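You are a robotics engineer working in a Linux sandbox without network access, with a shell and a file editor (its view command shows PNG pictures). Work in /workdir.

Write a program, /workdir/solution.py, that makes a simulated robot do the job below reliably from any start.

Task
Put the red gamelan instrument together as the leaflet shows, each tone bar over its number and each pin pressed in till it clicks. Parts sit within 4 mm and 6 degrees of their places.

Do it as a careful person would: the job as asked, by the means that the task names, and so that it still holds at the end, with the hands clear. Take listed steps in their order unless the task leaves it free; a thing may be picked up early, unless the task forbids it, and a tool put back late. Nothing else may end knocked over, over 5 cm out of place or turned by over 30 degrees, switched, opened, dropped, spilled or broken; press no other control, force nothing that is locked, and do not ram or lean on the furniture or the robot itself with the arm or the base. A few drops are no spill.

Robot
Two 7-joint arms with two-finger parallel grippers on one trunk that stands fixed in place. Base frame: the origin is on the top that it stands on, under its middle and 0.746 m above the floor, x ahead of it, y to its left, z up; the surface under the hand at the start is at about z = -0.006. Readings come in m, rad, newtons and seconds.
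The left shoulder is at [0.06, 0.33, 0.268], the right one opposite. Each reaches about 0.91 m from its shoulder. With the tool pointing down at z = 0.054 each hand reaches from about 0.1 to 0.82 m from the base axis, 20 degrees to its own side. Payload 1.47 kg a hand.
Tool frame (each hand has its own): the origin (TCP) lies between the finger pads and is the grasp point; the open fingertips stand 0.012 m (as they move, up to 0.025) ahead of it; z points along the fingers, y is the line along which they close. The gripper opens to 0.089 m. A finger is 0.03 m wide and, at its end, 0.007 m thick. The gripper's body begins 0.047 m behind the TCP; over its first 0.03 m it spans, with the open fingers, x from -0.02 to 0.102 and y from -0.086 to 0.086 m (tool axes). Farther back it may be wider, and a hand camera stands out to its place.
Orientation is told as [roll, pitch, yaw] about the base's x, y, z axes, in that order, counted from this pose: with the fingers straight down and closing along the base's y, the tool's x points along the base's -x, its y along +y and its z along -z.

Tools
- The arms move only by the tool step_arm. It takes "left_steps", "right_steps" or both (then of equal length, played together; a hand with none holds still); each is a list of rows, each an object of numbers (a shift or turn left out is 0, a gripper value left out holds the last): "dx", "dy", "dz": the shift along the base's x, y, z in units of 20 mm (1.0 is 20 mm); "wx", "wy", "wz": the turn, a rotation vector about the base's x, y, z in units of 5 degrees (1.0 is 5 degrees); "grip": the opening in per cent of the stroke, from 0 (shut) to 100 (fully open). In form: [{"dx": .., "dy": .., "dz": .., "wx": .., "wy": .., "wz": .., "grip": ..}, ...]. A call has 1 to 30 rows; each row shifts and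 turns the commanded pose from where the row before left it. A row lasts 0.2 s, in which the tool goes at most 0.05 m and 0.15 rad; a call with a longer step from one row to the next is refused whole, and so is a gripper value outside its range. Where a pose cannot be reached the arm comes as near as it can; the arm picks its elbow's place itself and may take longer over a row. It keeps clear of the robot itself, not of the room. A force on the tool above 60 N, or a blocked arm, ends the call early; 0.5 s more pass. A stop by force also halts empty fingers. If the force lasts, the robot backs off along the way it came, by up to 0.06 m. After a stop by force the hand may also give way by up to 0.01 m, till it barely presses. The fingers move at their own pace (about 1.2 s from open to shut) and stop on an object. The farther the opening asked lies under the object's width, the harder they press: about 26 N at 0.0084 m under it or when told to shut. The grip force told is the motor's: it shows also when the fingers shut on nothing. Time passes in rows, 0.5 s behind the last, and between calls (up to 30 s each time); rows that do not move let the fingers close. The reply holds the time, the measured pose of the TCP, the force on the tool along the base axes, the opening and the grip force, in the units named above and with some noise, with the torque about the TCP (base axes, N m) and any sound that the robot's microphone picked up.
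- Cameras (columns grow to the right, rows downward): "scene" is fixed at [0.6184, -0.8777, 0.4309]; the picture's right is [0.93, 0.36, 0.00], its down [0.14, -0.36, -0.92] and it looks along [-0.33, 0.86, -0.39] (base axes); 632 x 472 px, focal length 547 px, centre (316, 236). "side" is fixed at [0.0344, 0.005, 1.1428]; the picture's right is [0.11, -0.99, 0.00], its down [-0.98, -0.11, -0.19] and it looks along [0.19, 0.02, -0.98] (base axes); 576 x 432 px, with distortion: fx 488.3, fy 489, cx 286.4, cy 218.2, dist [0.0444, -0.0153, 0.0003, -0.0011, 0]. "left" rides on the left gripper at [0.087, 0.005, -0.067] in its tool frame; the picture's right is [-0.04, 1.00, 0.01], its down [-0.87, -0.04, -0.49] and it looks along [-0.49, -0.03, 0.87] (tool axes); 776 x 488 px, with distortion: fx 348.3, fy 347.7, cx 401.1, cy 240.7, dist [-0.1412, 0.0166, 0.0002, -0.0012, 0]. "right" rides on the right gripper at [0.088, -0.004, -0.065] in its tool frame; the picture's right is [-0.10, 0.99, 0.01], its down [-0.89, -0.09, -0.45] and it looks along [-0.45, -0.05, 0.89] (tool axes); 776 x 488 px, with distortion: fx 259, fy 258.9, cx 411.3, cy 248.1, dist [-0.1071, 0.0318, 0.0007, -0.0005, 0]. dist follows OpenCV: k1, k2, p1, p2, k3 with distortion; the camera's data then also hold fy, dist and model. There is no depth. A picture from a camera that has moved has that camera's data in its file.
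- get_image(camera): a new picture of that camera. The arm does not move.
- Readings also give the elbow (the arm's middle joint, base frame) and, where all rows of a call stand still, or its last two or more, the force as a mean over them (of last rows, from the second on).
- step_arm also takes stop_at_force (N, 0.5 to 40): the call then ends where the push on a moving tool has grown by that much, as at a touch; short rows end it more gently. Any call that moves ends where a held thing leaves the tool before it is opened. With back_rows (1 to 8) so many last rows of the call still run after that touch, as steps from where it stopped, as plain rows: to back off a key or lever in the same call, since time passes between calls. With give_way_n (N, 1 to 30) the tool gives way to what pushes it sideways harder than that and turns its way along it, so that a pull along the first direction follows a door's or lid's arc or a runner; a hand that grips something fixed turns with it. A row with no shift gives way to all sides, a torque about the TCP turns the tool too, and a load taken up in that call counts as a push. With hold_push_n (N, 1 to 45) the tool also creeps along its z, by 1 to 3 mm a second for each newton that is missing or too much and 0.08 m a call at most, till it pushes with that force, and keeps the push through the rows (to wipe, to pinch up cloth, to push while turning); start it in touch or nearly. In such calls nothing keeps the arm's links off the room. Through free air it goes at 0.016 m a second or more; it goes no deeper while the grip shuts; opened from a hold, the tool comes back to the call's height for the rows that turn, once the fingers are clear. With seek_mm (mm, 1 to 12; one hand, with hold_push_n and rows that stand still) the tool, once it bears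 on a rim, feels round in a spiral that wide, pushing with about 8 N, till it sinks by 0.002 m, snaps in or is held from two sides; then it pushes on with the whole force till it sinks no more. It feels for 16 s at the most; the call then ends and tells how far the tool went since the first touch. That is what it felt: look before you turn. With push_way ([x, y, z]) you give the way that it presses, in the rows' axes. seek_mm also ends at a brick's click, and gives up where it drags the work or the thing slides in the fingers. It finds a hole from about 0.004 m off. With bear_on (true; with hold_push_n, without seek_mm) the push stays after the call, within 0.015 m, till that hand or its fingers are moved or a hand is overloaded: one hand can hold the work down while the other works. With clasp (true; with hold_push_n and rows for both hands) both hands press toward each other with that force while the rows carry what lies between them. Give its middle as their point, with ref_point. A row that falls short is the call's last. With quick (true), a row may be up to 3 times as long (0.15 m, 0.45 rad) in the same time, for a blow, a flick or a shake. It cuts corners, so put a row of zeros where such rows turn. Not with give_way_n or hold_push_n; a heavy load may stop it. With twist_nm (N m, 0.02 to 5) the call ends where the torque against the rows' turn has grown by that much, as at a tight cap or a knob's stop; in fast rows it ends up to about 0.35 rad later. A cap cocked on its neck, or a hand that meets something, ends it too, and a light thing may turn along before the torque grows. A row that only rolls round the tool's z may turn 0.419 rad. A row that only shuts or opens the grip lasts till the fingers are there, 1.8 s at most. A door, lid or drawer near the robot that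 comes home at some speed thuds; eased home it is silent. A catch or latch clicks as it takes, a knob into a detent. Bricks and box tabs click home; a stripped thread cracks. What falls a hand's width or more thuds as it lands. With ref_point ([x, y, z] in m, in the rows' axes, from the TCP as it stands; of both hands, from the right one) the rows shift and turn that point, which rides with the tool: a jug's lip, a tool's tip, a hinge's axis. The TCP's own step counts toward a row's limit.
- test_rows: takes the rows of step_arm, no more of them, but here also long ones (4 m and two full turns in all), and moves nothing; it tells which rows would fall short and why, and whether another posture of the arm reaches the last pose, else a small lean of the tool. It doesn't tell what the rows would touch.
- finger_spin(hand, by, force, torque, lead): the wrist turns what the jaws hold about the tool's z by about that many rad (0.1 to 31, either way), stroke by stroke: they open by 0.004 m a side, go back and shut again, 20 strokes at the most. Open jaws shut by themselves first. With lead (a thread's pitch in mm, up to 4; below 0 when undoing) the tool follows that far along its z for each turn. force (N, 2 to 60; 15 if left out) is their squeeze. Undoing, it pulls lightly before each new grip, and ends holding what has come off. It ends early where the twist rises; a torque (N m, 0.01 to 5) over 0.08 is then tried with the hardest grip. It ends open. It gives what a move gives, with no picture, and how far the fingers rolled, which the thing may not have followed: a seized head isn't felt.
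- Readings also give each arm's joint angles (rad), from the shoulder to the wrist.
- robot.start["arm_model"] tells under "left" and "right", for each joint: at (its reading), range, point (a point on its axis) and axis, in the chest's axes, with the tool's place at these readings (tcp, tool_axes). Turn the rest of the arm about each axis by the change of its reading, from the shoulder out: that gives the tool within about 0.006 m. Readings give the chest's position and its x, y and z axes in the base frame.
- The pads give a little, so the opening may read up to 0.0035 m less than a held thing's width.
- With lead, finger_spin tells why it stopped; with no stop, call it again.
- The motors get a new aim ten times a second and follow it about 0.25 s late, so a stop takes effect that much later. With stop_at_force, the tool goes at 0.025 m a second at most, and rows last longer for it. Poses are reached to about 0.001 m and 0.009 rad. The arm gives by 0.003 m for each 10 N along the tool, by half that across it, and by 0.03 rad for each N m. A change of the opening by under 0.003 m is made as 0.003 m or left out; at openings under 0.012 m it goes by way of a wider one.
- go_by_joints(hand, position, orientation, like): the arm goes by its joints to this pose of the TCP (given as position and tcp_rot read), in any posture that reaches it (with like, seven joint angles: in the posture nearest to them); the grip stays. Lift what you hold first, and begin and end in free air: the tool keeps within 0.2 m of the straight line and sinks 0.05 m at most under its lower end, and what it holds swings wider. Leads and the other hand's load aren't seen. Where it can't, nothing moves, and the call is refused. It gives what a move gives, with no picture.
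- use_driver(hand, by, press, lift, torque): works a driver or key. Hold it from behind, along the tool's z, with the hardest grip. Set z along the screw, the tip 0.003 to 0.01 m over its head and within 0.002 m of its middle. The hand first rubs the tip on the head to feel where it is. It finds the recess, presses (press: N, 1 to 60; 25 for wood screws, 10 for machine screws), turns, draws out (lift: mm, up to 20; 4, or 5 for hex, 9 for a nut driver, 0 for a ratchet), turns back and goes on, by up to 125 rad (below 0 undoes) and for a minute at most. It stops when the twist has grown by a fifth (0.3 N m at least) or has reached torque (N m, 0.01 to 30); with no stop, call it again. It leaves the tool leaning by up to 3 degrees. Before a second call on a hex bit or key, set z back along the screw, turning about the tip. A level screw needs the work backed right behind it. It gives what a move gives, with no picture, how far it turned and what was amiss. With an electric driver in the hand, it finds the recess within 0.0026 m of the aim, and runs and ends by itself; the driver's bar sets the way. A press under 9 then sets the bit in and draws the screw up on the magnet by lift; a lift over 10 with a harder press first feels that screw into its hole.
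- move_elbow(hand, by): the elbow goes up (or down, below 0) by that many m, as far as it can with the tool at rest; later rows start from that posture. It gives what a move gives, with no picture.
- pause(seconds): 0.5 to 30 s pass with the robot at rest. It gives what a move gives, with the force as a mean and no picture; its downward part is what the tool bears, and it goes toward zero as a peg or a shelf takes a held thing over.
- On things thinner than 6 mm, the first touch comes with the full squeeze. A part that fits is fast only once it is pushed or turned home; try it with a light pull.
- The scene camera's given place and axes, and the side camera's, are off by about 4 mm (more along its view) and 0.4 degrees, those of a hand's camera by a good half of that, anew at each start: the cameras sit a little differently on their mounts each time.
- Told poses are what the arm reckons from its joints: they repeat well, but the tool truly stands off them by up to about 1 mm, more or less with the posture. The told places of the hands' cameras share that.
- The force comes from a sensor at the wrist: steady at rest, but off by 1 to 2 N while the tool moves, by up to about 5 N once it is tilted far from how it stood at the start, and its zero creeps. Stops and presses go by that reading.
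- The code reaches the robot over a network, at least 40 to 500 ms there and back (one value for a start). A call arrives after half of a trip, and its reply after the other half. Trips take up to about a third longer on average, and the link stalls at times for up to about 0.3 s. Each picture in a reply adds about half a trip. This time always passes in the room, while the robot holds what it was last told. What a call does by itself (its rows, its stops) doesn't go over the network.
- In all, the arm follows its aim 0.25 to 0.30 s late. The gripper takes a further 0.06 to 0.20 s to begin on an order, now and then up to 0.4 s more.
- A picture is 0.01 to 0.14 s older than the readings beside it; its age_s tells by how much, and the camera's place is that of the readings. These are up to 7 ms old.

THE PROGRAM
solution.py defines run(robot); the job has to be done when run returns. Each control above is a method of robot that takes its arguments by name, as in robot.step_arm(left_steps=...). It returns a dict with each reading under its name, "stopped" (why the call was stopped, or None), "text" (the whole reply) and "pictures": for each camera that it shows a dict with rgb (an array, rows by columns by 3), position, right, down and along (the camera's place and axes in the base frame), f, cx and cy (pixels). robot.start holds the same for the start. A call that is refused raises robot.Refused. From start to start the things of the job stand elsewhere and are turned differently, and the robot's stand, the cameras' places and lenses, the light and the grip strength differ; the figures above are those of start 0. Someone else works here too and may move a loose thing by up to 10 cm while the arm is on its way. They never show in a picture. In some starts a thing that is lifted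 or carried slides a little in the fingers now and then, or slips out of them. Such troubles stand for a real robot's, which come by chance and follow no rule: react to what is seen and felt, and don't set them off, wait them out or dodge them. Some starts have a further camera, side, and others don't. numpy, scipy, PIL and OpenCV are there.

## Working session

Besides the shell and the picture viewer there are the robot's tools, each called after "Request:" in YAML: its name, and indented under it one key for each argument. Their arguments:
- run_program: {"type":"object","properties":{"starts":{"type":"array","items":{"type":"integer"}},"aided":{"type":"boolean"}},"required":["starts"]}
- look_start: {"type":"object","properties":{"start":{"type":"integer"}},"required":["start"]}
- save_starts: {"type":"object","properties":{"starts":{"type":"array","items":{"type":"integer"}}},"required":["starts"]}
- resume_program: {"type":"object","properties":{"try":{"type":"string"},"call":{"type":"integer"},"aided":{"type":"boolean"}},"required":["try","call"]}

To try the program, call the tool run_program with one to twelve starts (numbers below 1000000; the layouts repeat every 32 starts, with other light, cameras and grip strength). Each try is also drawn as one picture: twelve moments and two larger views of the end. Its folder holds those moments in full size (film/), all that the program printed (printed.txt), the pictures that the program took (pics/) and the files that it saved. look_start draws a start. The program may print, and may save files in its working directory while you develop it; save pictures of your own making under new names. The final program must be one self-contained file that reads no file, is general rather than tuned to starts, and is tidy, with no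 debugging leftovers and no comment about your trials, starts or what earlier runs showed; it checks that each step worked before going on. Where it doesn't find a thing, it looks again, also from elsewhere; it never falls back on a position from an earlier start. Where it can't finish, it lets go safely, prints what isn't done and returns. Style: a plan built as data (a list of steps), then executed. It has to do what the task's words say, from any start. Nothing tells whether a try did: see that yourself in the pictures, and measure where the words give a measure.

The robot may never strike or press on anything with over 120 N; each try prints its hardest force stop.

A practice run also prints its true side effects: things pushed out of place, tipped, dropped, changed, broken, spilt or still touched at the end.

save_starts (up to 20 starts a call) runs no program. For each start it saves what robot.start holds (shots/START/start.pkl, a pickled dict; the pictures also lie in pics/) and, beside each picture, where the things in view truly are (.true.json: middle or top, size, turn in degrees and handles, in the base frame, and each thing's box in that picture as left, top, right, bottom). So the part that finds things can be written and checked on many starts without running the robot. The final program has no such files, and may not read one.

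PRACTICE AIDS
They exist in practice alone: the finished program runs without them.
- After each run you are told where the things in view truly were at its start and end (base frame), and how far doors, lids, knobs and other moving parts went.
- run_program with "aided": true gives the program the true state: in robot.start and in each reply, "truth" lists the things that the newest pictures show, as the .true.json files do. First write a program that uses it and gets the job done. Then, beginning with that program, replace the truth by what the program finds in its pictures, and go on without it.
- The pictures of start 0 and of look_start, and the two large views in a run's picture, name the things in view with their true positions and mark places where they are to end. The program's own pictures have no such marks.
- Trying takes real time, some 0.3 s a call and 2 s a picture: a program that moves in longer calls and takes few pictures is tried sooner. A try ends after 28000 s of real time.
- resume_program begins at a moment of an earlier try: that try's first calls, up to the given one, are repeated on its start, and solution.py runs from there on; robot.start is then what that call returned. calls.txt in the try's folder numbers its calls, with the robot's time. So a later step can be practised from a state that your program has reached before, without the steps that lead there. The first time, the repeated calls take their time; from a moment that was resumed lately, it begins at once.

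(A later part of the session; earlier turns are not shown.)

```bash
cd /workdir && sed -n 155,172p src/40_kinds.py; cat src/60_body.py src/70_stock.py
```

```text
    def seen_near(self, views, frame):
        """Where the views show a part that should have this pose, slid on the level; None if they don't."""
        frames, _ = self.shape.climb(views, np.array([frame] * 3), np.geomspace(0.008, 0.002, 8), LEVEL)
        upward = np.abs(frame[2, :3]) > 0.7
        spread = np.r_[np.where(upward, 0.0003, 0.001), np.where(upward, 0.02, 0.003)]
        fits = [self.shape.fit(views, start, spread, (6, 4, 3, 2)) for start in (frame, *frames)]
        seen, share = max(fits, key=lambda fit: fit[1] + 0.15 * (fit is fits[0]))
        return seen if share > 0.4 else None

    def sits(self, views, seat):
        seen = self.seen_near(views, seat)
        return seen is not None and norm(carry(seen - seat, self.points)).max() < 0.0045

    def shows(self, view, frame):
        """Whether this one close view shows the part in about that pose."""
        fitted, share = self.shape.fit([view], frame, [0.0003] * 3 + [0.003] * 3, (6, 4, 3))
        return share > 0.35 or self.shape.match([view], np.array([fitted, frame]), 0.003).max() > 0.3
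# --------------------------------------------------------------------------
# Moving and looking
# --------------------------------------------------------------------------

NOWHERE, EMPTY = np.array([[FAR, FAR, FAR, 0]]), 0.0015


class Body:
    """The robot's controls. Moves through free air are checked against the room and the robot."""

    def __init__(self, robot, room):
        self.robot, self.room, self.now, self.heard = robot, room, robot.start, ""
        self.arms = {hand: Arm(hand, robot.start) for hand in HANDS}
        self.loads, self.random = dict.fromkeys(HANDS), np.random.default_rng(0)
        self.mounts = {hand: inv(self.tool(hand)) @ self.look(hand).frame for hand in HANDS}

    def call(self, control, **arguments):
        widths = {hand: self.opening(hand) for hand, load in self.loads.items() if load}
        try:
            self.now = getattr(self.robot, control)(**arguments)
        except self.robot.Refused as refusal:
            raise NoWay(f"{control} was refused: {refusal}") from refusal
        self.heard += self.now.get("heard") or ""
        for hand, width in widths.items():
            if self.opening(hand) < max(0.7 * width, EMPTY) or f"({hand} hand): the held thing left" in (self.now["stopped"] or ""):
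                raise Slip(f"the {self.loads[hand].kind.name} slipped")

    def tool(self, hand):
        rot = Rotation.from_euler("xyz", self.now[f"{hand}_tcp_rot"]).as_matrix()
        return pose(rot @ TOOL_DOWN, self.now[f"{hand}_position"])

    def joints(self, hand):
        return np.array(self.now[f"{hand}_joint angles"])

    def opening(self, hand):
        return np.clip(self.now[f"{hand}_gripper_width"], 0, STROKE)

    def force(self, hand):
        return np.array(self.now[f"{hand}_contact_force"])

    def bulk(self, hand, q=None):
        """Balls round the arm's links, the hand and its load."""
        q = self.joints(hand)[None] if q is None else q
        balls, load = hand_balls(self.opening(hand)), self.loads[hand]
        if load:
            balls = np.concatenate([balls, np.c_[load.corners, np.full(8, MM)]])
        return np.concatenate([self.arms[hand].link_balls(q), place_balls(self.arms[hand].chain(q)[0], balls)], 1)

    def gap(self, hand, q, low=False):
        """How clear the postures are of all but the other arm; low leaves out the fingers and the clutter."""
        balls = self.bulk(hand, q)
        floating = balls[:, :13] if low else balls
        if low:
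            balls = np.concatenate([balls[:, :13], balls[:, 19:27]], 1)
        own = np.minimum(ball_gap(balls[:, 12:], self.arms[hand].column), ball_gap(balls[:, 12:], balls[:, :5]))
        return np.min([self.room.gap(balls), (floating[..., 2] - floating[..., 3]).min(1) - self.room.ceiling,
                       ball_gap(balls, np.concatenate([MAST, self.arms[OTHER[hand]].berth])), own - (0.008 if low else 0.015)], 0)

    def reach(self, hand, stages, low=False):
        """Postures for ways that pass through the stages' poses, and which ways are good."""
        q, good = self.arms[hand].solve(stages[0])
        good &= self.gap(hand, q) > 0.004
        postures = [q]
        for goals in stages[1:]:
            q = q.copy()
            if good.any():
                q[good], fine = self.arms[hand].solve(goals[good], q[good])
                good[good] = fine & (self.gap(hand, q[good], low) > 0.002) & (np.abs(q - postures[-1])[good].max(1) < 1.3)
            postures.append(q)
        return np.stack(postures, 1), good

    def effort(self, hand, postures):
        return np.abs(postures[:, 0] - self.joints(hand)).max(1) + 0.5 * np.abs(postures[:, :, 4]).max(1)

    def hover(self, tools, load=None):
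        """The tool poses, raised till the hand and its load are over the clutter."""
        balls = place_balls(tools, hand_balls(STROKE))
        lowest = np.minimum((balls[..., 2] - balls[..., 3]).min(-1), tools[..., 2, 3] - 0.033)
        if load:
            lowest = np.minimum(lowest, carry(tools, load.corners)[..., 2].min(-1))
        return shifted(tools, np.maximum(self.room.ceiling + 0.016 - lowest, 0)[..., None] * EZ)

    def leg_is_free(self, hand, starts, ends, mind_other):
        """For each leg: whether the joints can go straight, as go_by_joints asks, no nearer to things than its ends."""
        q = np.linspace(starts, ends, 21, axis=1)
        flat = q.reshape(-1, 7)
        gaps = self.gap(hand, flat)
        if mind_other:
            gaps = np.minimum(gaps, ball_gap(self.bulk(hand, flat), self.bulk(OTHER[hand])) - 0.05)
        gaps, way = gaps.reshape(q.shape[:2]), self.arms[hand].chain(flat)[0][:, :3, 3].reshape(len(q), -1, 3)
        return ((gaps.min(1) > np.minimum(gaps[:, [0, -1]].min(1) - 0.002, 0.002))
                & (way[..., 2].min(1) > way[:, [0, -1], 2].min(1) - 0.04)
                & (norm(way - np.linspace(way[:, 0], way[:, -1], 21, axis=1)).max(1) < 0.17))

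    def route(self, hand, goal, mind_other, direct=True):
        """Postures that lead to the goal, directly or by way of up to two others."""
        start, arm = self.joints(hand), self.arms[hand]
        if direct and self.leg_is_free(hand, start[None], goal[None], mind_other)[0]:
            return [goal]
        for outreach, spread, count in itertools.product((0.14, -FAR), (0.15, 0.3, 0.5, 0.8), (1, 2)):
            vias = np.linspace(start, goal, count + 2)[1:-1] if count == 1 else np.array([start, goal])
            vias = vias + spread * (self.random.normal(size=(30, count, 7)) * [1, 1, 0, 1, 0.7, 0.7, 1] - [0, 1, 0, 0, 0, 0, 0])
            vias = np.clip(vias, arm.range[:, 0] + 0.15, arm.range[:, 1] - 0.15)
            ways = np.concatenate([np.tile(start, (30, 1, 1)), vias, np.tile(goal, (30, 1, 1))], 1)
            flat = vias.reshape(-1, 7)
            clear = (self.gap(hand, flat) > 0.02) & (flat[:, 3] > 0.75) & (np.abs(flat[:, 5]) > 0.35) & (arm.outreach(flat) > outreach)
            if mind_other:
                clear &= ball_gap(self.bulk(hand, flat), self.bulk(OTHER[hand])) > 0.07
            ways = ways[clear.reshape(30, count).all(1)]
            for leg in range(count + 1):
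                if len(ways):
                    ways = ways[self.leg_is_free(hand, ways[:, leg], ways[:, leg + 1], mind_other)]
            if len(ways):
                return list(ways[np.abs(np.diff(ways, axis=1)).max(2).sum(1).argmin(), 1:])
        raise NoWay(f"the {hand} arm finds no free way")

    def swing(self, hand, q):
        tool = self.arms[hand].chain(q[None])[0][0]
        self.call("go_by_joints", hand=hand, position=tool[:3, 3].tolist(), like=q.tolist(),
                  orientation=Rotation.from_matrix(tool[:3, :3] @ TOOL_DOWN).as_euler("xyz").tolist())
        if self.now["stopped"]:
            raise Setback(f"the {hand} arm was stopped: {self.now['stopped']}")

    def follow(self, hand, route):
        """Goes from posture to posture; where the robot won't go by its joints, the tool glides along the same way."""
        for q in route:
            try:
                self.swing(hand, q)
            except NoWay:
                for tool in self.arms[hand].chain(np.linspace(self.joints(hand), q, 6)[1:])[0]:
                    self.move(hand, tool)
                    if norm(twist_between(self.tool(hand), tool) * np.repeat([1, 0.1], 3)) > 0.01:
                        raise

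    def park(self, hand, clear_of=NOWHERE, sight=NOWHERE):
        """Folds the arm away over its own foot, clear of these balls and, if it can, of the line of sight."""
        arm = self.arms[hand]
        radius, angle, z = combos((0.22, 0.3), np.arange(-30, 151, 15) * DEGREE, (0.36, 0.56))
        places = arm.shoulder * [1, 1, 0] + radius[:, None] * heading(angle * np.sign(arm.shoulder[1])) + z[:, None] * EZ
        q, _ = arm.solve(pose(TOOL_DOWN, places))
        q[:, 6] = np.clip(self.joints(hand)[6], -2, 2)
        gaps = np.minimum(ball_gap(self.bulk(hand, q), clear_of), ball_gap(self.bulk(hand, q), self.bulk(OTHER[hand])))
        costs = (np.abs(angle - 0.7) + 2 * radius - z - 20 * np.minimum(gaps, 0.1) + FAR * (self.gap(hand, q) < 0.02)
                 - 8 * np.minimum(ball_gap(self.bulk(hand, q)[:, 8:], sight), 0.05))
        self.rise(hand)
        for goal in top_few(q[gaps > 0.015], -costs[gaps > 0.015], 8):
            with suppress(NoWay):
                return self.follow(hand, self.route(hand, goal, True))
        raise NoWay(f"the {hand} arm cannot get out of the way")

    def travel(self, hand, postures, sight=NOWHERE):
        """Goes to the first posture, with the other arm out of the way of all of them and of the line of sight."""
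        self.rise(hand)
        for direct in (True, False, False):
            route = self.route(hand, postures[0], False, direct)
            stops = np.array([self.joints(hand), *route, *postures[1:]])
            balls = self.bulk(hand, np.linspace(stops[:-1], stops[1:], 12).reshape(-1, 7)).reshape(-1, 4)
            other = self.bulk(OTHER[hand])[0]
            if ball_gap(other, balls) < 0.075 or ball_gap(other[8:], sight) < 0:
                self.park(OTHER[hand], balls, sight)
            with suppress(NoWay):
                return self.follow(hand, route)
        raise NoWay(f"the {hand} arm does not get there")

    def step(self, hand, twist, speed, **options):
        """Shifts and turns the tool's aim evenly; tells why it was stopped, if it was."""
        count = int(np.clip(np.ceil(max(norm(twist[:3]) / (0.2 * speed), norm(twist[3:]) / 0.11)), 1, 30))
        row = dict(zip(("dx", "dy", "dz", "wx", "wy", "wz"), (twist / np.repeat([0.02, 5 * DEGREE], 3) / count).tolist()))
        self.call("step_arm", **{f"{hand}_steps": [row] * count}, **options)
        return self.now["stopped"]

    def glide(self, hand, goal, speed=0.15, **options):
        return self.step(hand, twist_between(self.tool(hand), goal), speed, **options)

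    def move(self, hand, goal, speed=0.15, **options):
        """A glide that has to get through."""
        if self.glide(hand, goal, speed, **options):
            raise Setback(f"the {hand} hand was stopped: {self.now['stopped']}")

    def rise(self, hand):
        tool = self.tool(hand)
        goal = self.hover(tool, self.loads[hand])
        if goal[2, 3] > tool[2, 3] + 0.008:
            self.move(hand, goal)

    def grip(self, hand, opening):
        if abs(self.opening(hand) - opening) > 0.001:
            self.call("step_arm", **{f"{hand}_steps": [{"grip": float(np.clip(100 * opening / STROKE, 0, 100))}]})
        return self.opening(hand)

    def look(self, camera):
        """A new picture, with the robot, the trough and the leaflet marked as standing in its way."""
        solids, balls = list(self.room.screens), [MAST]
        for hand, arm in self.arms.items():
            solids += [Solid(carry(self.tool(hand), corners)) for corners in hand_boxes(self.opening(hand), 0.002)]
            bulk = self.bulk(hand)[0]
            balls += [arm.column, bulk[:13]] + [bulk[19:27]] * (hand != camera)
        view = View(camera, self.robot.get_image(camera=camera)["pictures"][camera], solids, np.concatenate(balls))
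        if camera in self.room.camera_fixes:
            view.correct(*self.room.camera_fixes[camera])
        return view

    def sweep(self, hands, target, offsets, across=np.zeros(3)):
        """Pictures of the target from near these offsets from it, if it can be with that line across them."""
        dx, dy, dz, roll = combos((0, -0.05, 0.05, -0.11, 0.11), (0, -0.06, 0.06, -0.13, 0.13), (0, 0.06), around(12))
        aside, options = np.c_[dx, dy, dz], []
        for hand in hands:
            eyes = target + np.array(offsets)[:, None] + aside
            tools = pose(axes(target - eyes, heading(roll)) @ turn(EX, -0.17), eyes) @ inv(self.mounts[hand])
            postures, good = self.reach(hand, tools)
            cramp = np.maximum(0.17 - np.min([self.arms[hand].outreach(q) for q in postures.swapaxes(0, 1)], 0), 0)
            costs = (self.effort(hand, postures) + 40 * norm(aside) + 60 * cramp + self.random.random(len(good)) * 0.4
                     + 10 * max(norm((target - self.arms[hand].shoulder)[:2]), 0.45) + 4 * np.abs(tools[0, :, :3, 0] @ across))
            options += [(costs[k], hand, postures[k], tools[:, k]) for k in top_few(np.flatnonzero(good), -costs[good], 2)]
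        for _, hand, postures, tools in sorted(options, key=lambda option: option[0]):
            with suppress(NoWay):
                self.travel(hand, postures, np.linspace([*target, 0.12], [*(target + np.mean(offsets, 0)), 0.07], 5))
                views = [self.look(hand)]
                for tool in tools[1:]:
                    self.move(hand, tool)
                    views.append(self.look(hand))
                return views
        raise NoWay("no camera gets a view of the place")


# --------------------------------------------------------------------------
# Keeping track of the parts
# --------------------------------------------------------------------------

TILES = np.array([(-0.17, 0.14, 0), (-0.15, 0.42, 0), (0.17, 0.42, 0), (0.13, 0.14, 0)])
SIDE = {"left": np.array([1, 1, 1]), "right": np.array([1, -1, 1])}


class Stock:
    """Where the parts were last seen, and the looking that keeps this up to date."""

    def __init__(self, body, room):
        self.body, self.room = body, room
        self.loose, self.overviews = [], []

    @property
    def believed(self):
        return [part for part in self.loose if part.score > part.kind.sure - 0.04]

    def measure_room(self):
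        """Finds the furniture and the trough, and takes pictures of the whole table."""
        body, room, views = self.body, self.room, []
        for hand in HANDS:
            views += body.sweep([hand], (0.31, 0.08, 0) * SIDE[hand] + self.jitter(0.02), [(0, 0.04, 0.5) * SIDE[hand]])
        room.find_trough(views)
        views.append(body.look("scene"))
        room.find_furniture(views)
        for hand in HANDS[::-1]:
            x, y, z = room.trough[:3, 3]
            q, _ = body.arms[hand].solve(pose(TOOL_DOWN, [(x, np.clip(0.05 * SIDE[hand][1], y - 0.12, y + 0.12), z + 0.15)]))
            for q[0, 6] in np.copysign(1.9, body.joints(hand)[6]) * np.array([1, 0, -1]):
                body.travel(hand, q)
                views.append(body.look(hand))
            views += self.scan(TILES * SIDE[hand])
        room.calibrate(views)
        room.find_furniture(views)
        self.overviews = views[3:]
        for view in self.overviews:
            view.block(room.screens)

    def jitter(self, size):
        return self.body.random.uniform(-size, size, 3) * [1, 1, 0]

    def scan(self, tiles, height=0.38):
        """Pictures from above of these places, which are told from the trough's middle."""
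        views = []
        for tile in tiles:
            with suppress(NoWay):
                views += self.body.sweep(HANDS, np.append(self.room.trough[:2, 3], self.room.table_z) + tile, [height * EZ])
        return views

    def take_stock(self, kind, views, tries, centre=np.zeros(3), radius=FAR):
        """Brings what is known of this kind's family within the radius in line with the views."""
        def wanted(points):
            return (norm((points - centre)[..., :2]) < radius) & self.room.on_table(points)

        earlier = [part for part in self.loose if part.kind in kind.family and wanted(part.centre)]
        earlier = {part: near for part in earlier if (near := best_views(views, part.points, kind.view_count))}
        self.loose = [part for part in self.loose if part not in earlier]
        others = [Part(part.kind, part.frame) for part in self.loose + self.room.seated if part.kind in kind.family]
        again = [part.kind.polish(near, part.frame[None]) for part, near in earlier.items()]
        fresh = kind.family[len(kind.family) // 2].find(views, self.room.table_z, wanted, tries, others, again)
        self.loose += fresh
        return fresh

    def views_round(self, part):
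        """Close pictures of the part from three sides; for a pin they go along the gaps between the things."""
        along, back = part.frame[:3, 1], self.room.trough[:3, 1]
        across = unit(np.cross(along, EZ) if abs(along[2]) < 0.7 else part.frame[:3, 2] * [1, 1, 0])
        across = self.room.trough[:3, 0] if isinstance(part.kind, Pin) else across
        outward = back * np.sign(back @ (part.centre - self.room.trough[:3, 3]))
        offsets = -part.kind.view_spread * across, 0.03 * outward, part.kind.view_spread * across
        offsets = [offset + 0.265 * EZ + self.jitter(0.01) for offset in offsets]
        return self.body.sweep(HANDS, part.centre, offsets, along * isinstance(part.kind, Mallet))

    def seek(self, kind, reluctance):
        """Looks till parts of this kind show clearly: where they were, round there, then all over the table."""
        sure, phantoms = kind.sure, [np.full(3, FAR)]
        for _ in range(30):
            leads = [part for part in self.loose
                     if part.kind is kind and (part.score > sure or norm((phantoms - part.centre)[:, :2]).min() > 0.04)]
            if not leads:
                if sure < kind.enough + 0.03:
                    break
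                tiles = np.concatenate([TILES * SIDE[hand] for hand in HANDS])
                self.take_stock(kind, self.scan([tile + self.jitter(0.1) for tile in tiles for _ in range(2)], 0.3), 30)
                sure, phantoms = sure - 0.06, phantoms[:1]
                continue
            lead = min(leads, key=lambda part: reluctance(part) - 10 * min(part.score, sure))
            phantoms.append(lead.centre)
            with suppress(NoWay):
                views = self.views_round(lead)
                clear = [part for part in self.take_stock(kind, views, 4, lead.centre, 0.07) if part.kind is kind and part.score > sure]
                if clear:
                    return clear, views
                if lead.score > sure:
                    self.take_stock(kind, views, 12, lead.centre, 0.2)
            if lead in self.loose:
                self.loose.remove(lead)
        raise Missing(f"no {kind.name} is in sight")

    def sits(self, step, views):
        """Whether the views show the step's part in its seat."""
        return step.kind.sits(views, self.room.trough_drift(views) @ self.room.place(step.seat))

    def inspect(self, step):
        """The same, from new pictures all round the seat; a trough that has been moved is found again."""
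        views = self.views_round(Part(step.kind, self.room.place(step.seat)))
        try:
            self.room.follow_trough(views)
        except Setback:
            self.room.follow_trough(self.scan(box([0], (-0.12, 0, 0.12), [0]), 0.45), 0.13)
            views = self.views_round(Part(step.kind, self.room.place(step.seat)))
        return self.sits(step, views)

    def elbow_room(self, points):
        """How far the bare table top reaches round each of the points."""
        steps = np.arange(-0.9, 0.9, 0.005)
        cells = box(steps, steps, [self.room.table_z]).reshape(len(steps), len(steps), 3)
        bare = np.any([view.sees(cells) & (view.colour(cells) @ (GREEN - RED) > 0.15) for view in self.overviews], 0)
        bare = ndimage.binary_closing(bare) & self.room.on_table(cells, 0.03)
        for part in self.loose:
            bare[tuple(np.searchsorted(steps[:-1], part.points[:, :2].T - 0.0025))] = False
        return ndimage.map_coordinates(0.005 * ndimage.distance_transform_edt(bare), (points[..., :2].T + 0.9) / 0.005, order=1).T
```

```bash
cd /workdir && cat src/90_job.py
```

```text
# --------------------------------------------------------------------------
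# The job
# --------------------------------------------------------------------------

Step = namedtuple("Step", "task kind seat entry engaged push pinned", defaults=[None])
LIGHT_TOUCH, TOUCH, FIRM_PUSH, ATTEMPTS = 4.0, 6.0, 50.0, 12
PECKS = np.array([(0, 0), (0, 0), (3, 0), (-3, 0), (1.5, 2.7), (-1.5, -2.7), (-1.5, 2.7), (1.5, -2.7), (6, 0), (-6, 0), (9, 0), (-9, 0)]) * MM


def build_plan(scale):
    """The leaflet's steps.

    A seat is told in the trough's frame. A part enters at entry above it, is led in with the force push,
    and may be let go once it is lower than engaged. A pin goes through the bar of the step pinned, and is
    then pressed till it clicks.
    """
    bars = []
    bars += [Bar(scale, index, bars) for index in range(7)]
    pin, scroll, mallet = Pin(scale), Scroll(scale), Mallet(scale)
    laying = [Step(f"lay {bar.name} over its number", bar, pose(at=(x, 0, 0.008)), 0.019, 0.004, 4) for bar, x in zip(bars, BAR_X)]
    pinning = [Step(f"press in the pin of {step.kind.name}", pin, pose(UPRIGHT, (x, -y, 0.022)), 0.032, PIN_ENGAGED, 8, step)
               for step, x, y in zip(laying, BAR_X, BAR_HOLE_Y)]
    return [*laying, *pinning,
            Step("fit the left scroll", scroll, pose(UPRIGHT, -MORTISE_X * EX), 0.022, 0.007, 10),
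            Step("fit the right scroll", scroll, HALF_TURN @ pose(UPRIGHT, -MORTISE_X * EX), 0.022, 0.007, 10),
            Step("lay the mallet in its cradles", mallet, pose(turn(EZ, -np.pi / 2), (-0.008, -0.108, -0.0205)), 0.014, 0.009, 4)]


class Job:
    def __init__(self, robot):
        self.room = Room()
        self.body = Body(robot, self.room)
        self.stock = Stock(self.body, self.room)
        self.planner = Planner(self.body, self.room, self.stock)
        self.attitudes, self.attempts, self.begun = dict.fromkeys(HANDS, TOOL_DOWN), Counter(), set()

    def creep(self, hand, goal, force=TOUCH, speed=0.025):
        """Moves toward the goal till the hand feels that force; returns how far short it stays."""
        self.body.glide(hand, goal, speed, stop_at_force=force)
        return norm(self.body.tool(hand)[:3, 3] - goal[:3, 3])

    def measure_load(self, hand, view):
        """Finds how the load lies between the pads, along which it may have slid or turned."""
        load, tool = self.body.loads[hand], self.body.tool(hand)
        shape, pads = load.kind.shape, tool @ pose(at=0.018 * EZ)
        x, z, pitch = combos(np.arange(-12, 13, 2) * MM, np.arange(-6, 11, 2) * MM, np.arange(-32, 33, 4) * DEGREE)
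        slips = pose(turn(EY, pitch), np.c_[x, 0 * x, z]) @ inv(pads) @ tool @ load.frame
        doubts = 0.3 * np.tanh(norm(np.c_[2 * x, z, 0.04 * pitch]) / 0.01)
        held = slips[np.argmax(shape.match([view], pads @ slips, 0.002) - doubts)]
        twist, share = fit_edges([view], lambda twist, _: shape.edges(pads @ nudge(twist) @ held, view.eye), shape.paint.tint,
                                 (0.002, 0.0004, 0.002, 0.002, 0.02, 0.003), (8, 5, 3))
        if share < 0.3:
            raise Setback(f"the {load.kind.name} has turned in the fingers")
        load.frame = inv(tool) @ pads @ nudge(twist) @ held

    def take_hold(self, hand, part):
        """Notes the part as the hand's load; the pads have centred it and set it square."""
        kind, tool = part.kind, self.body.tool(hand)
        held, pads = inv(tool) @ part.frame, pose(at=0.018 * EZ)
        across = unit(held[1, :3] * [1, 0, 1]) if kind.shape.is_round else np.round(held[1, :3])
        across = held[:3, :3] @ across
        if across[1] > 0.97:
            held = pads @ nudge(np.r_[0, 0, 0, np.cross(across, EY)]) @ inv(pads) @ held
        points = carry(held, kind.points)
        y = points[(np.abs(points[:, 0]) < FINGER_HALF) & (points[:, 2] < tip_reach(self.body.opening(hand))), 1]
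        self.body.loads[hand] = Part(kind, shifted(held, -(y.min() + y.max()) / 2 * EY) if len(y) else held)

    def pick_up(self, part, way, clutter):
        body, hand, tool = self.body, way.hand, part.frame @ way.grasp["tool"]
        self.planner.misses.append(tool)
        body.travel(hand, way.postures)
        body.grip(hand, way.opening)
        if self.creep(hand, backed(tool, STANDOFF)) > 0.005:
            raise Setback(f"the hand met something above the {part.kind.name}")
        view = body.look(hand)
        sight = np.linspace(part.points[::5], view.eye, 30)
        in_sight = view.sees(sight[0]) & (clutter.distance(sight[2:]) > 0.003).all(0)
        if in_sight.mean() > 0.6 and not part.kind.shows(view, part.frame):
            raise Setback(f"the {part.kind.name} is no longer where it was")
        if self.creep(hand, tool, LIGHT_TOUCH) > 0.004 or body.grip(hand, 0) < EMPTY:
            self.creep(hand, backed(body.tool(hand), STANDOFF), 20)
            raise Setback(f"the fingers did not get hold of the {part.kind.name}")
        self.stock.loose.remove(part)
        self.take_hold(hand, part)
        self.attitudes[hand] = tool[:3, :3]
        if self.creep(hand, shifted(body.tool(hand), 0.03 * EZ), 40) > 0.015:
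            self.stock.loose.append(self.let_go(hand, -STANDOFF * tool[:3, 2]))
            raise Setback(f"the {part.kind.name} does not come free")
        body.rise(hand)
        self.planner.misses.pop()

    def let_go(self, hand, away):
        """Opens the fingers a little and draws them back by that shift; returns the part as it was left."""
        body = self.body
        load, tool, body.loads[hand] = body.loads[hand], body.tool(hand), None
        body.grip(hand, eased(body.opening(hand), 0.005))
        self.creep(hand, shifted(body.tool(hand), away), 20)
        return Part(load.kind, tool @ load.frame)

    def set_down(self, hand):
        """Lowers the load onto a free place on the table or, with none in reach, onto what is below it."""
        body = self.body
        goal = self.planner.resting_place(hand, body.loads[hand], self.attitudes[hand])
        tool = goal.tool if goal.cost < NEVER else shifted(body.tool(hand), (goal.tool - body.tool(hand))[2, 3] * EZ)
        self.planner.rests.append(tool[:3, 3])
        if goal.cost < NEVER:
            body.travel(hand, goal.postures)
        if self.creep(hand, shifted(tool, 0.01 * EZ)) < 0.005:
            self.creep(hand, shifted(tool, -0.04 * EZ), 3, 0.01)
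        self.stock.loose.append(self.let_go(hand, 0.03 * EZ))

    def hand_over(self, giver, seat):
        body, taker, load = self.body, OTHER[giver], self.body.loads[giver]
        cost, grasp, postures = self.planner.meeting(giver, load.kind, inv(load.frame), body.opening(giver), seat)
        if cost >= NEVER:
            raise Setback(f"the {load.kind.name} cannot be handed over as it is held")
        body.travel(giver, postures[giver][::-1])
        body.rise(taker)
        body.grip(taker, eased(grasp["width"], 0.006))
        body.follow(taker, body.route(taker, postures[taker][0], True))
        tool = body.tool(giver) @ load.frame @ grasp["tool"]
        body.move(taker, backed(tool, 0.03), 0.05)
        if self.creep(taker, tool, LIGHT_TOUCH) < 0.003:
            with suppress(Slip):
                body.grip(taker, 0)
        if abs(body.opening(taker) - grasp["width"]) > 0.005:
            body.grip(taker, eased(grasp["width"], 0.006))
            self.creep(taker, backed(body.tool(taker), STANDOFF), 20)
            raise Setback(f"the {taker} hand did not get hold of the {load.kind.name}")
        self.take_hold(taker, Part(load.kind, tool @ inv(grasp["tool"])))
        self.attitudes[taker] = TOOL_DOWN
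        self.let_go(giver, -STANDOFF * body.tool(giver)[:3, 2])
        return taker

    def make_room(self, part, clutter):
        """Slides the pins' block back by a finger's breadth if it hems the part in; tells whether it did."""
        body, back, (hand, goal) = self.body, self.room.trough[:3, 1], self.planner.wedging(part, clutter)
        if goal.cost >= NEVER or self.attempts["make room"] >= 3:
            return False
        self.attempts["make room"] += 1
        body.travel(hand, goal.postures)
        body.grip(hand, 0)
        if self.creep(hand, backed(goal.tool, STANDOFF)) < 0.005 and self.creep(hand, goal.tool, LIGHT_TOUCH) < 0.004:
            self.creep(hand, shifted(goal.tool, 0.026 * back), TOUCH, 0.01)
            self.creep(hand, shifted(body.tool(hand), -0.004 * back))
        self.creep(hand, backed(body.tool(hand), STANDOFF), 20)
        return True

    def lift(self, kind, seat, reluctance):
        """Picks up a part of this kind, for the seat or, with none, to shift it; returns the way it was taken.

        If another kind of part lies over it, that one is picked up instead, to be shifted.
        """
        parts, views = self.stock.seek(kind, reluctance)
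        clutters = {part: Clutter(self.room, part, views) for part in parts}
        ways = {part: self.planner.choose(part, seat, clutter) for part, clutter in clutters.items()}
        part, way = min(ways.items(), key=lambda option: option[1].cost)
        if seat is not None and way.cost + 3 * self.planner.missed(part) > kind.shift_cost + 6:
            for other in self.stock.believed:
                if other.kind not in kind.family and KDTree(other.points[:, :2]).query(part.points[:, :2])[0].min() < 0.012:
                    return self.lift(other.kind, None, lambda rival: 10 * norm(rival.centre - other.centre))
            if self.make_room(part, clutters[part]):
                return self.lift(kind, seat, reluctance)
        if way.cost >= NEVER:
            self.planner.misses.append(part.frame)
            raise Setback(f"the fingers cannot get at the {kind.name}")
        self.pick_up(part, way, clutters[part])
        return way

    def fetch(self, kind, seat):
        """Gets a part of this kind into a hand, held ready for the seat; returns the hand."""
        def reluctance(part):
            hemmed_in = self.room.fixtures[1].distance(part.centre) < LANE
            return 0.3 * (self.planner.missed(part) + hemmed_in - norm(part.centre - seat[:3, 3])) - (not part.views)

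        for _ in range(4):
            way = self.lift(kind, seat, reluctance)
            if way.grasp["use"] != SHIFT:
                return way.hand if way.grasp["use"] == FIT else self.hand_over(way.hand, seat)
            self.set_down(way.hand)
        raise Setback(f"no {kind.name} could be fetched")

    def hole_offset(self, laying, view):
        """How far the hole of a bar that is to be pinned lies off its socket."""
        bar, seat = laying.kind, self.room.place(laying.seat)
        seen = bar.seen_near([view], seat)
        return np.zeros(3) if seen is None else carry(seen - seat, -bar.hole_y * EY) * [1, 1, 0]

    def seen_seat(self, seat, view):
        """The seat as the view shows it, which has to be about where it was."""
        seen = self.room.trough_drift([view]) @ seat
        if norm(seen[:3, 3] - seat[:3, 3]) > 0.005:
            raise Setback("the trough has moved")
        return seen

    def lead_in(self, hand, step, bottom):
        """Pushes a load that has entered on, each time from where the hand has given way to; returns how far short it stays."""
        mark, engaged = step.entry * self.room.scale - 0.002, step.engaged * self.room.scale
        while engaged <= (short := self.body.tool(hand)[2, 3] - bottom) < mark:
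            self.creep(hand, shifted(self.body.tool(hand), -(short + 0.005) * EZ), step.push, 0.012)
            mark = short - MM
        return short

    def insert(self, hand, step):
        """Lowers the load into its seat, feeling round if it is blocked; a pin draws its bar into line on the way."""
        body, room, load = self.body, self.room, self.body.loads[hand]
        goal = self.planner.landing(hand, load.kind, inv(load.frame), body.opening(hand), room.place(step.seat))
        if goal.cost >= NEVER:
            raise Setback(f"the {load.kind.name} cannot be fitted as it is held")
        seat, entry = goal.tool @ load.frame, step.entry * room.scale * EZ
        body.travel(hand, goal.postures)
        for peck in PECKS:
            first = step.task not in self.begun
            self.begun.add(step.task)
            self.creep(hand, shifted(seat @ inv(load.frame), entry + 0.018 * EZ))
            view, aim = body.look(hand), seat
            view.block([Solid(carry(body.tool(hand), load.corners))])
            if isinstance(load.kind, Bar):
                self.measure_load(hand, view)
                aim = self.seen_seat(seat, view)
            elif first:
                self.seen_seat(seat, view)
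            tool = aim @ inv(load.frame)
            tool = shifted(tool, unit(tool[:3, :2] @ peck * [1, 1, 0]) * norm(peck))
            stops = [entry + 0.005 * EZ, entry - 0.008 * EZ]
            if step.pinned:
                stops = [*(stops + self.hole_offset(step.pinned, view)), entry - 0.009 * EZ]
            for stop in stops:
                if body.glide(hand, shifted(tool, stop), 0.012, stop_at_force=LIGHT_TOUCH):
                    break
            short = self.lead_in(hand, step, tool[2, 3])
            if short < step.engaged * room.scale:
                return
            body.move(hand, shifted(body.tool(hand), entry + (0.012 - min(short, entry[2])) * EZ), 0.04)
        raise Setback(f"the {load.kind.name} does not go in")

    def go_over(self, step):
        """Brings an empty hand over the step's seat; returns the hand."""
        options = [(goal.cost, hand, goal.postures) for hand in HANDS
                   for _, goal in self.planner.fittings(hand, step.kind, self.room.place(step.seat))]
        if not options:
            raise NoWay("neither hand gets over the place")
        _, hand, postures = cheapest(options)
        self.body.travel(hand, postures)
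        return hand

    def press(self, hand, step):
        """Presses a pin home with the shut fingertips, in small steps that make up for the arm's giving way."""
        body, pin = self.body, Part(step.kind, self.room.place(step.seat))
        top = pose(body.tool(hand)[:3, :3], [*pin.frame[:2, 3], pin.points[:, 2].max()])
        home = backed(top, tip_reach(0) - carry(inv(top), pin.points)[:, 2].min())
        body.grip(hand, 0)
        self.creep(hand, shifted(home, 0.024 * EZ))
        self.creep(hand, shifted(home, -0.008 * EZ), 3, 0.008)
        pushed = np.zeros(6)
        for _ in range(30):
            miss, force = twist_between(body.tool(hand), home), body.force(hand)
            play = 0.005 if "snap" in body.heard else 0.0025 if force[2] > FIRM_PUSH else 0
            if play or not -0.022 < miss[2] < 0.004:
                break
            push = np.r_[0.9 * miss[:2] + 0.0003 * force[:2], -0.003, 0.9 * miss[3:]]
            pushed += push
            if body.step(hand, push, 0.008):
                pushed[:] = 0
        body.step(hand, np.r_[0.012 * EZ, 0, 0, 0] - pushed, 0.06)
        if abs(miss[2]) >= play:
            raise Setback("the pin did not click home")

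    def carry_out(self, step):
        """Does one step; if an earlier try got to the seat, it first looks at what that try has left."""
        body, room, stock = self.body, self.room, self.stock
        body.heard, again = "", step.task in self.begun
        if again and stock.inspect(step):
            if step.pinned:
                self.press(self.go_over(step), step)
        elif again and step.pinned and not stock.inspect(step.pinned):
            stock.loose.append(Part(step.pinned.kind, room.place(room.fitted.pop(step.pinned.task).seat)))
            raise Setback(f"{step.pinned.kind.name} has left its place")
        else:
            hand = self.fetch(step.kind, room.place(step.seat))
            self.insert(hand, step)
            stock.loose.append(self.let_go(hand, -0.035 * body.tool(hand)[:3, 2]))
            if step.pinned:
                self.press(hand, step)
            body.rise(hand)
            if not (step.pinned or (isinstance(step.kind, Bar) and stock.sits(step, [body.look(hand)])) or stock.inspect(step)):
                raise Setback(f"the {step.kind.name} is not seen in its place")
        room.fitted[step.task], self.planner.rests = step, []
        stock.loose = [part for part in stock.loose if part.kind is not step.kind or norm(part.centre - room.seated[-1].centre) > 0.025]

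    def recover(self):
        """Empties the hands and lifts them clear; what has slipped out is expected below."""
        body = self.body
        for hand, load in body.loads.items():
            body.loads[hand] = None
            if load and body.grip(hand, 0) < EMPTY:
                frame = body.tool(hand) @ load.frame
                self.stock.loose.append(Part(load.kind, shifted(frame, (self.room.table_z + 0.02 - frame[2, 3]) * EZ)))
            elif load:
                body.loads[hand] = load
                self.set_down(hand)
            body.rise(hand)

    def withdraw(self):
        for hand in HANDS:
            self.body.park(hand)

    def attempt(self, task, action, *arguments):
        """Tries the action once, starting with empty hands; tells whether it worked."""
        try:
            self.recover()
            action(*arguments)
        except Setback as setback:
            print(f"Trying to {task}: {setback}")
            self.attempts[task] += setback.attempts
            return False
        return True

    def persist(self, task, action):
        return any(self.attempt(task, action) for _ in range(ATTEMPTS))

    def execute(self, plan):
        """Takes the steps in their order, as far as it gets."""
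        while (to_do := [step for step in plan if step.task not in self.room.fitted]) and self.attempts[to_do[0].task] < ATTEMPTS:
            self.attempt(to_do[0].task, self.carry_out, to_do[0])
        if not self.persist("take the hands away", self.withdraw):
            print("Not done: take the hands away")
        print("Not done: " + "; ".join(step.task for step in to_do) if to_do else "The instrument is complete.")


def run(robot):
    job = Job(robot)
    if not job.persist("measure the room", job.stock.measure_room):
        print("Not done: the trough was not found, so nothing is fitted.")
        return
    plan = build_plan(job.room.scale)
    for kind, count in Counter(step.kind.family[0] for step in plan).items():
        job.stock.take_stock(kind, job.stock.overviews, 3 + 3 * count)
    job.execute(plan)
```

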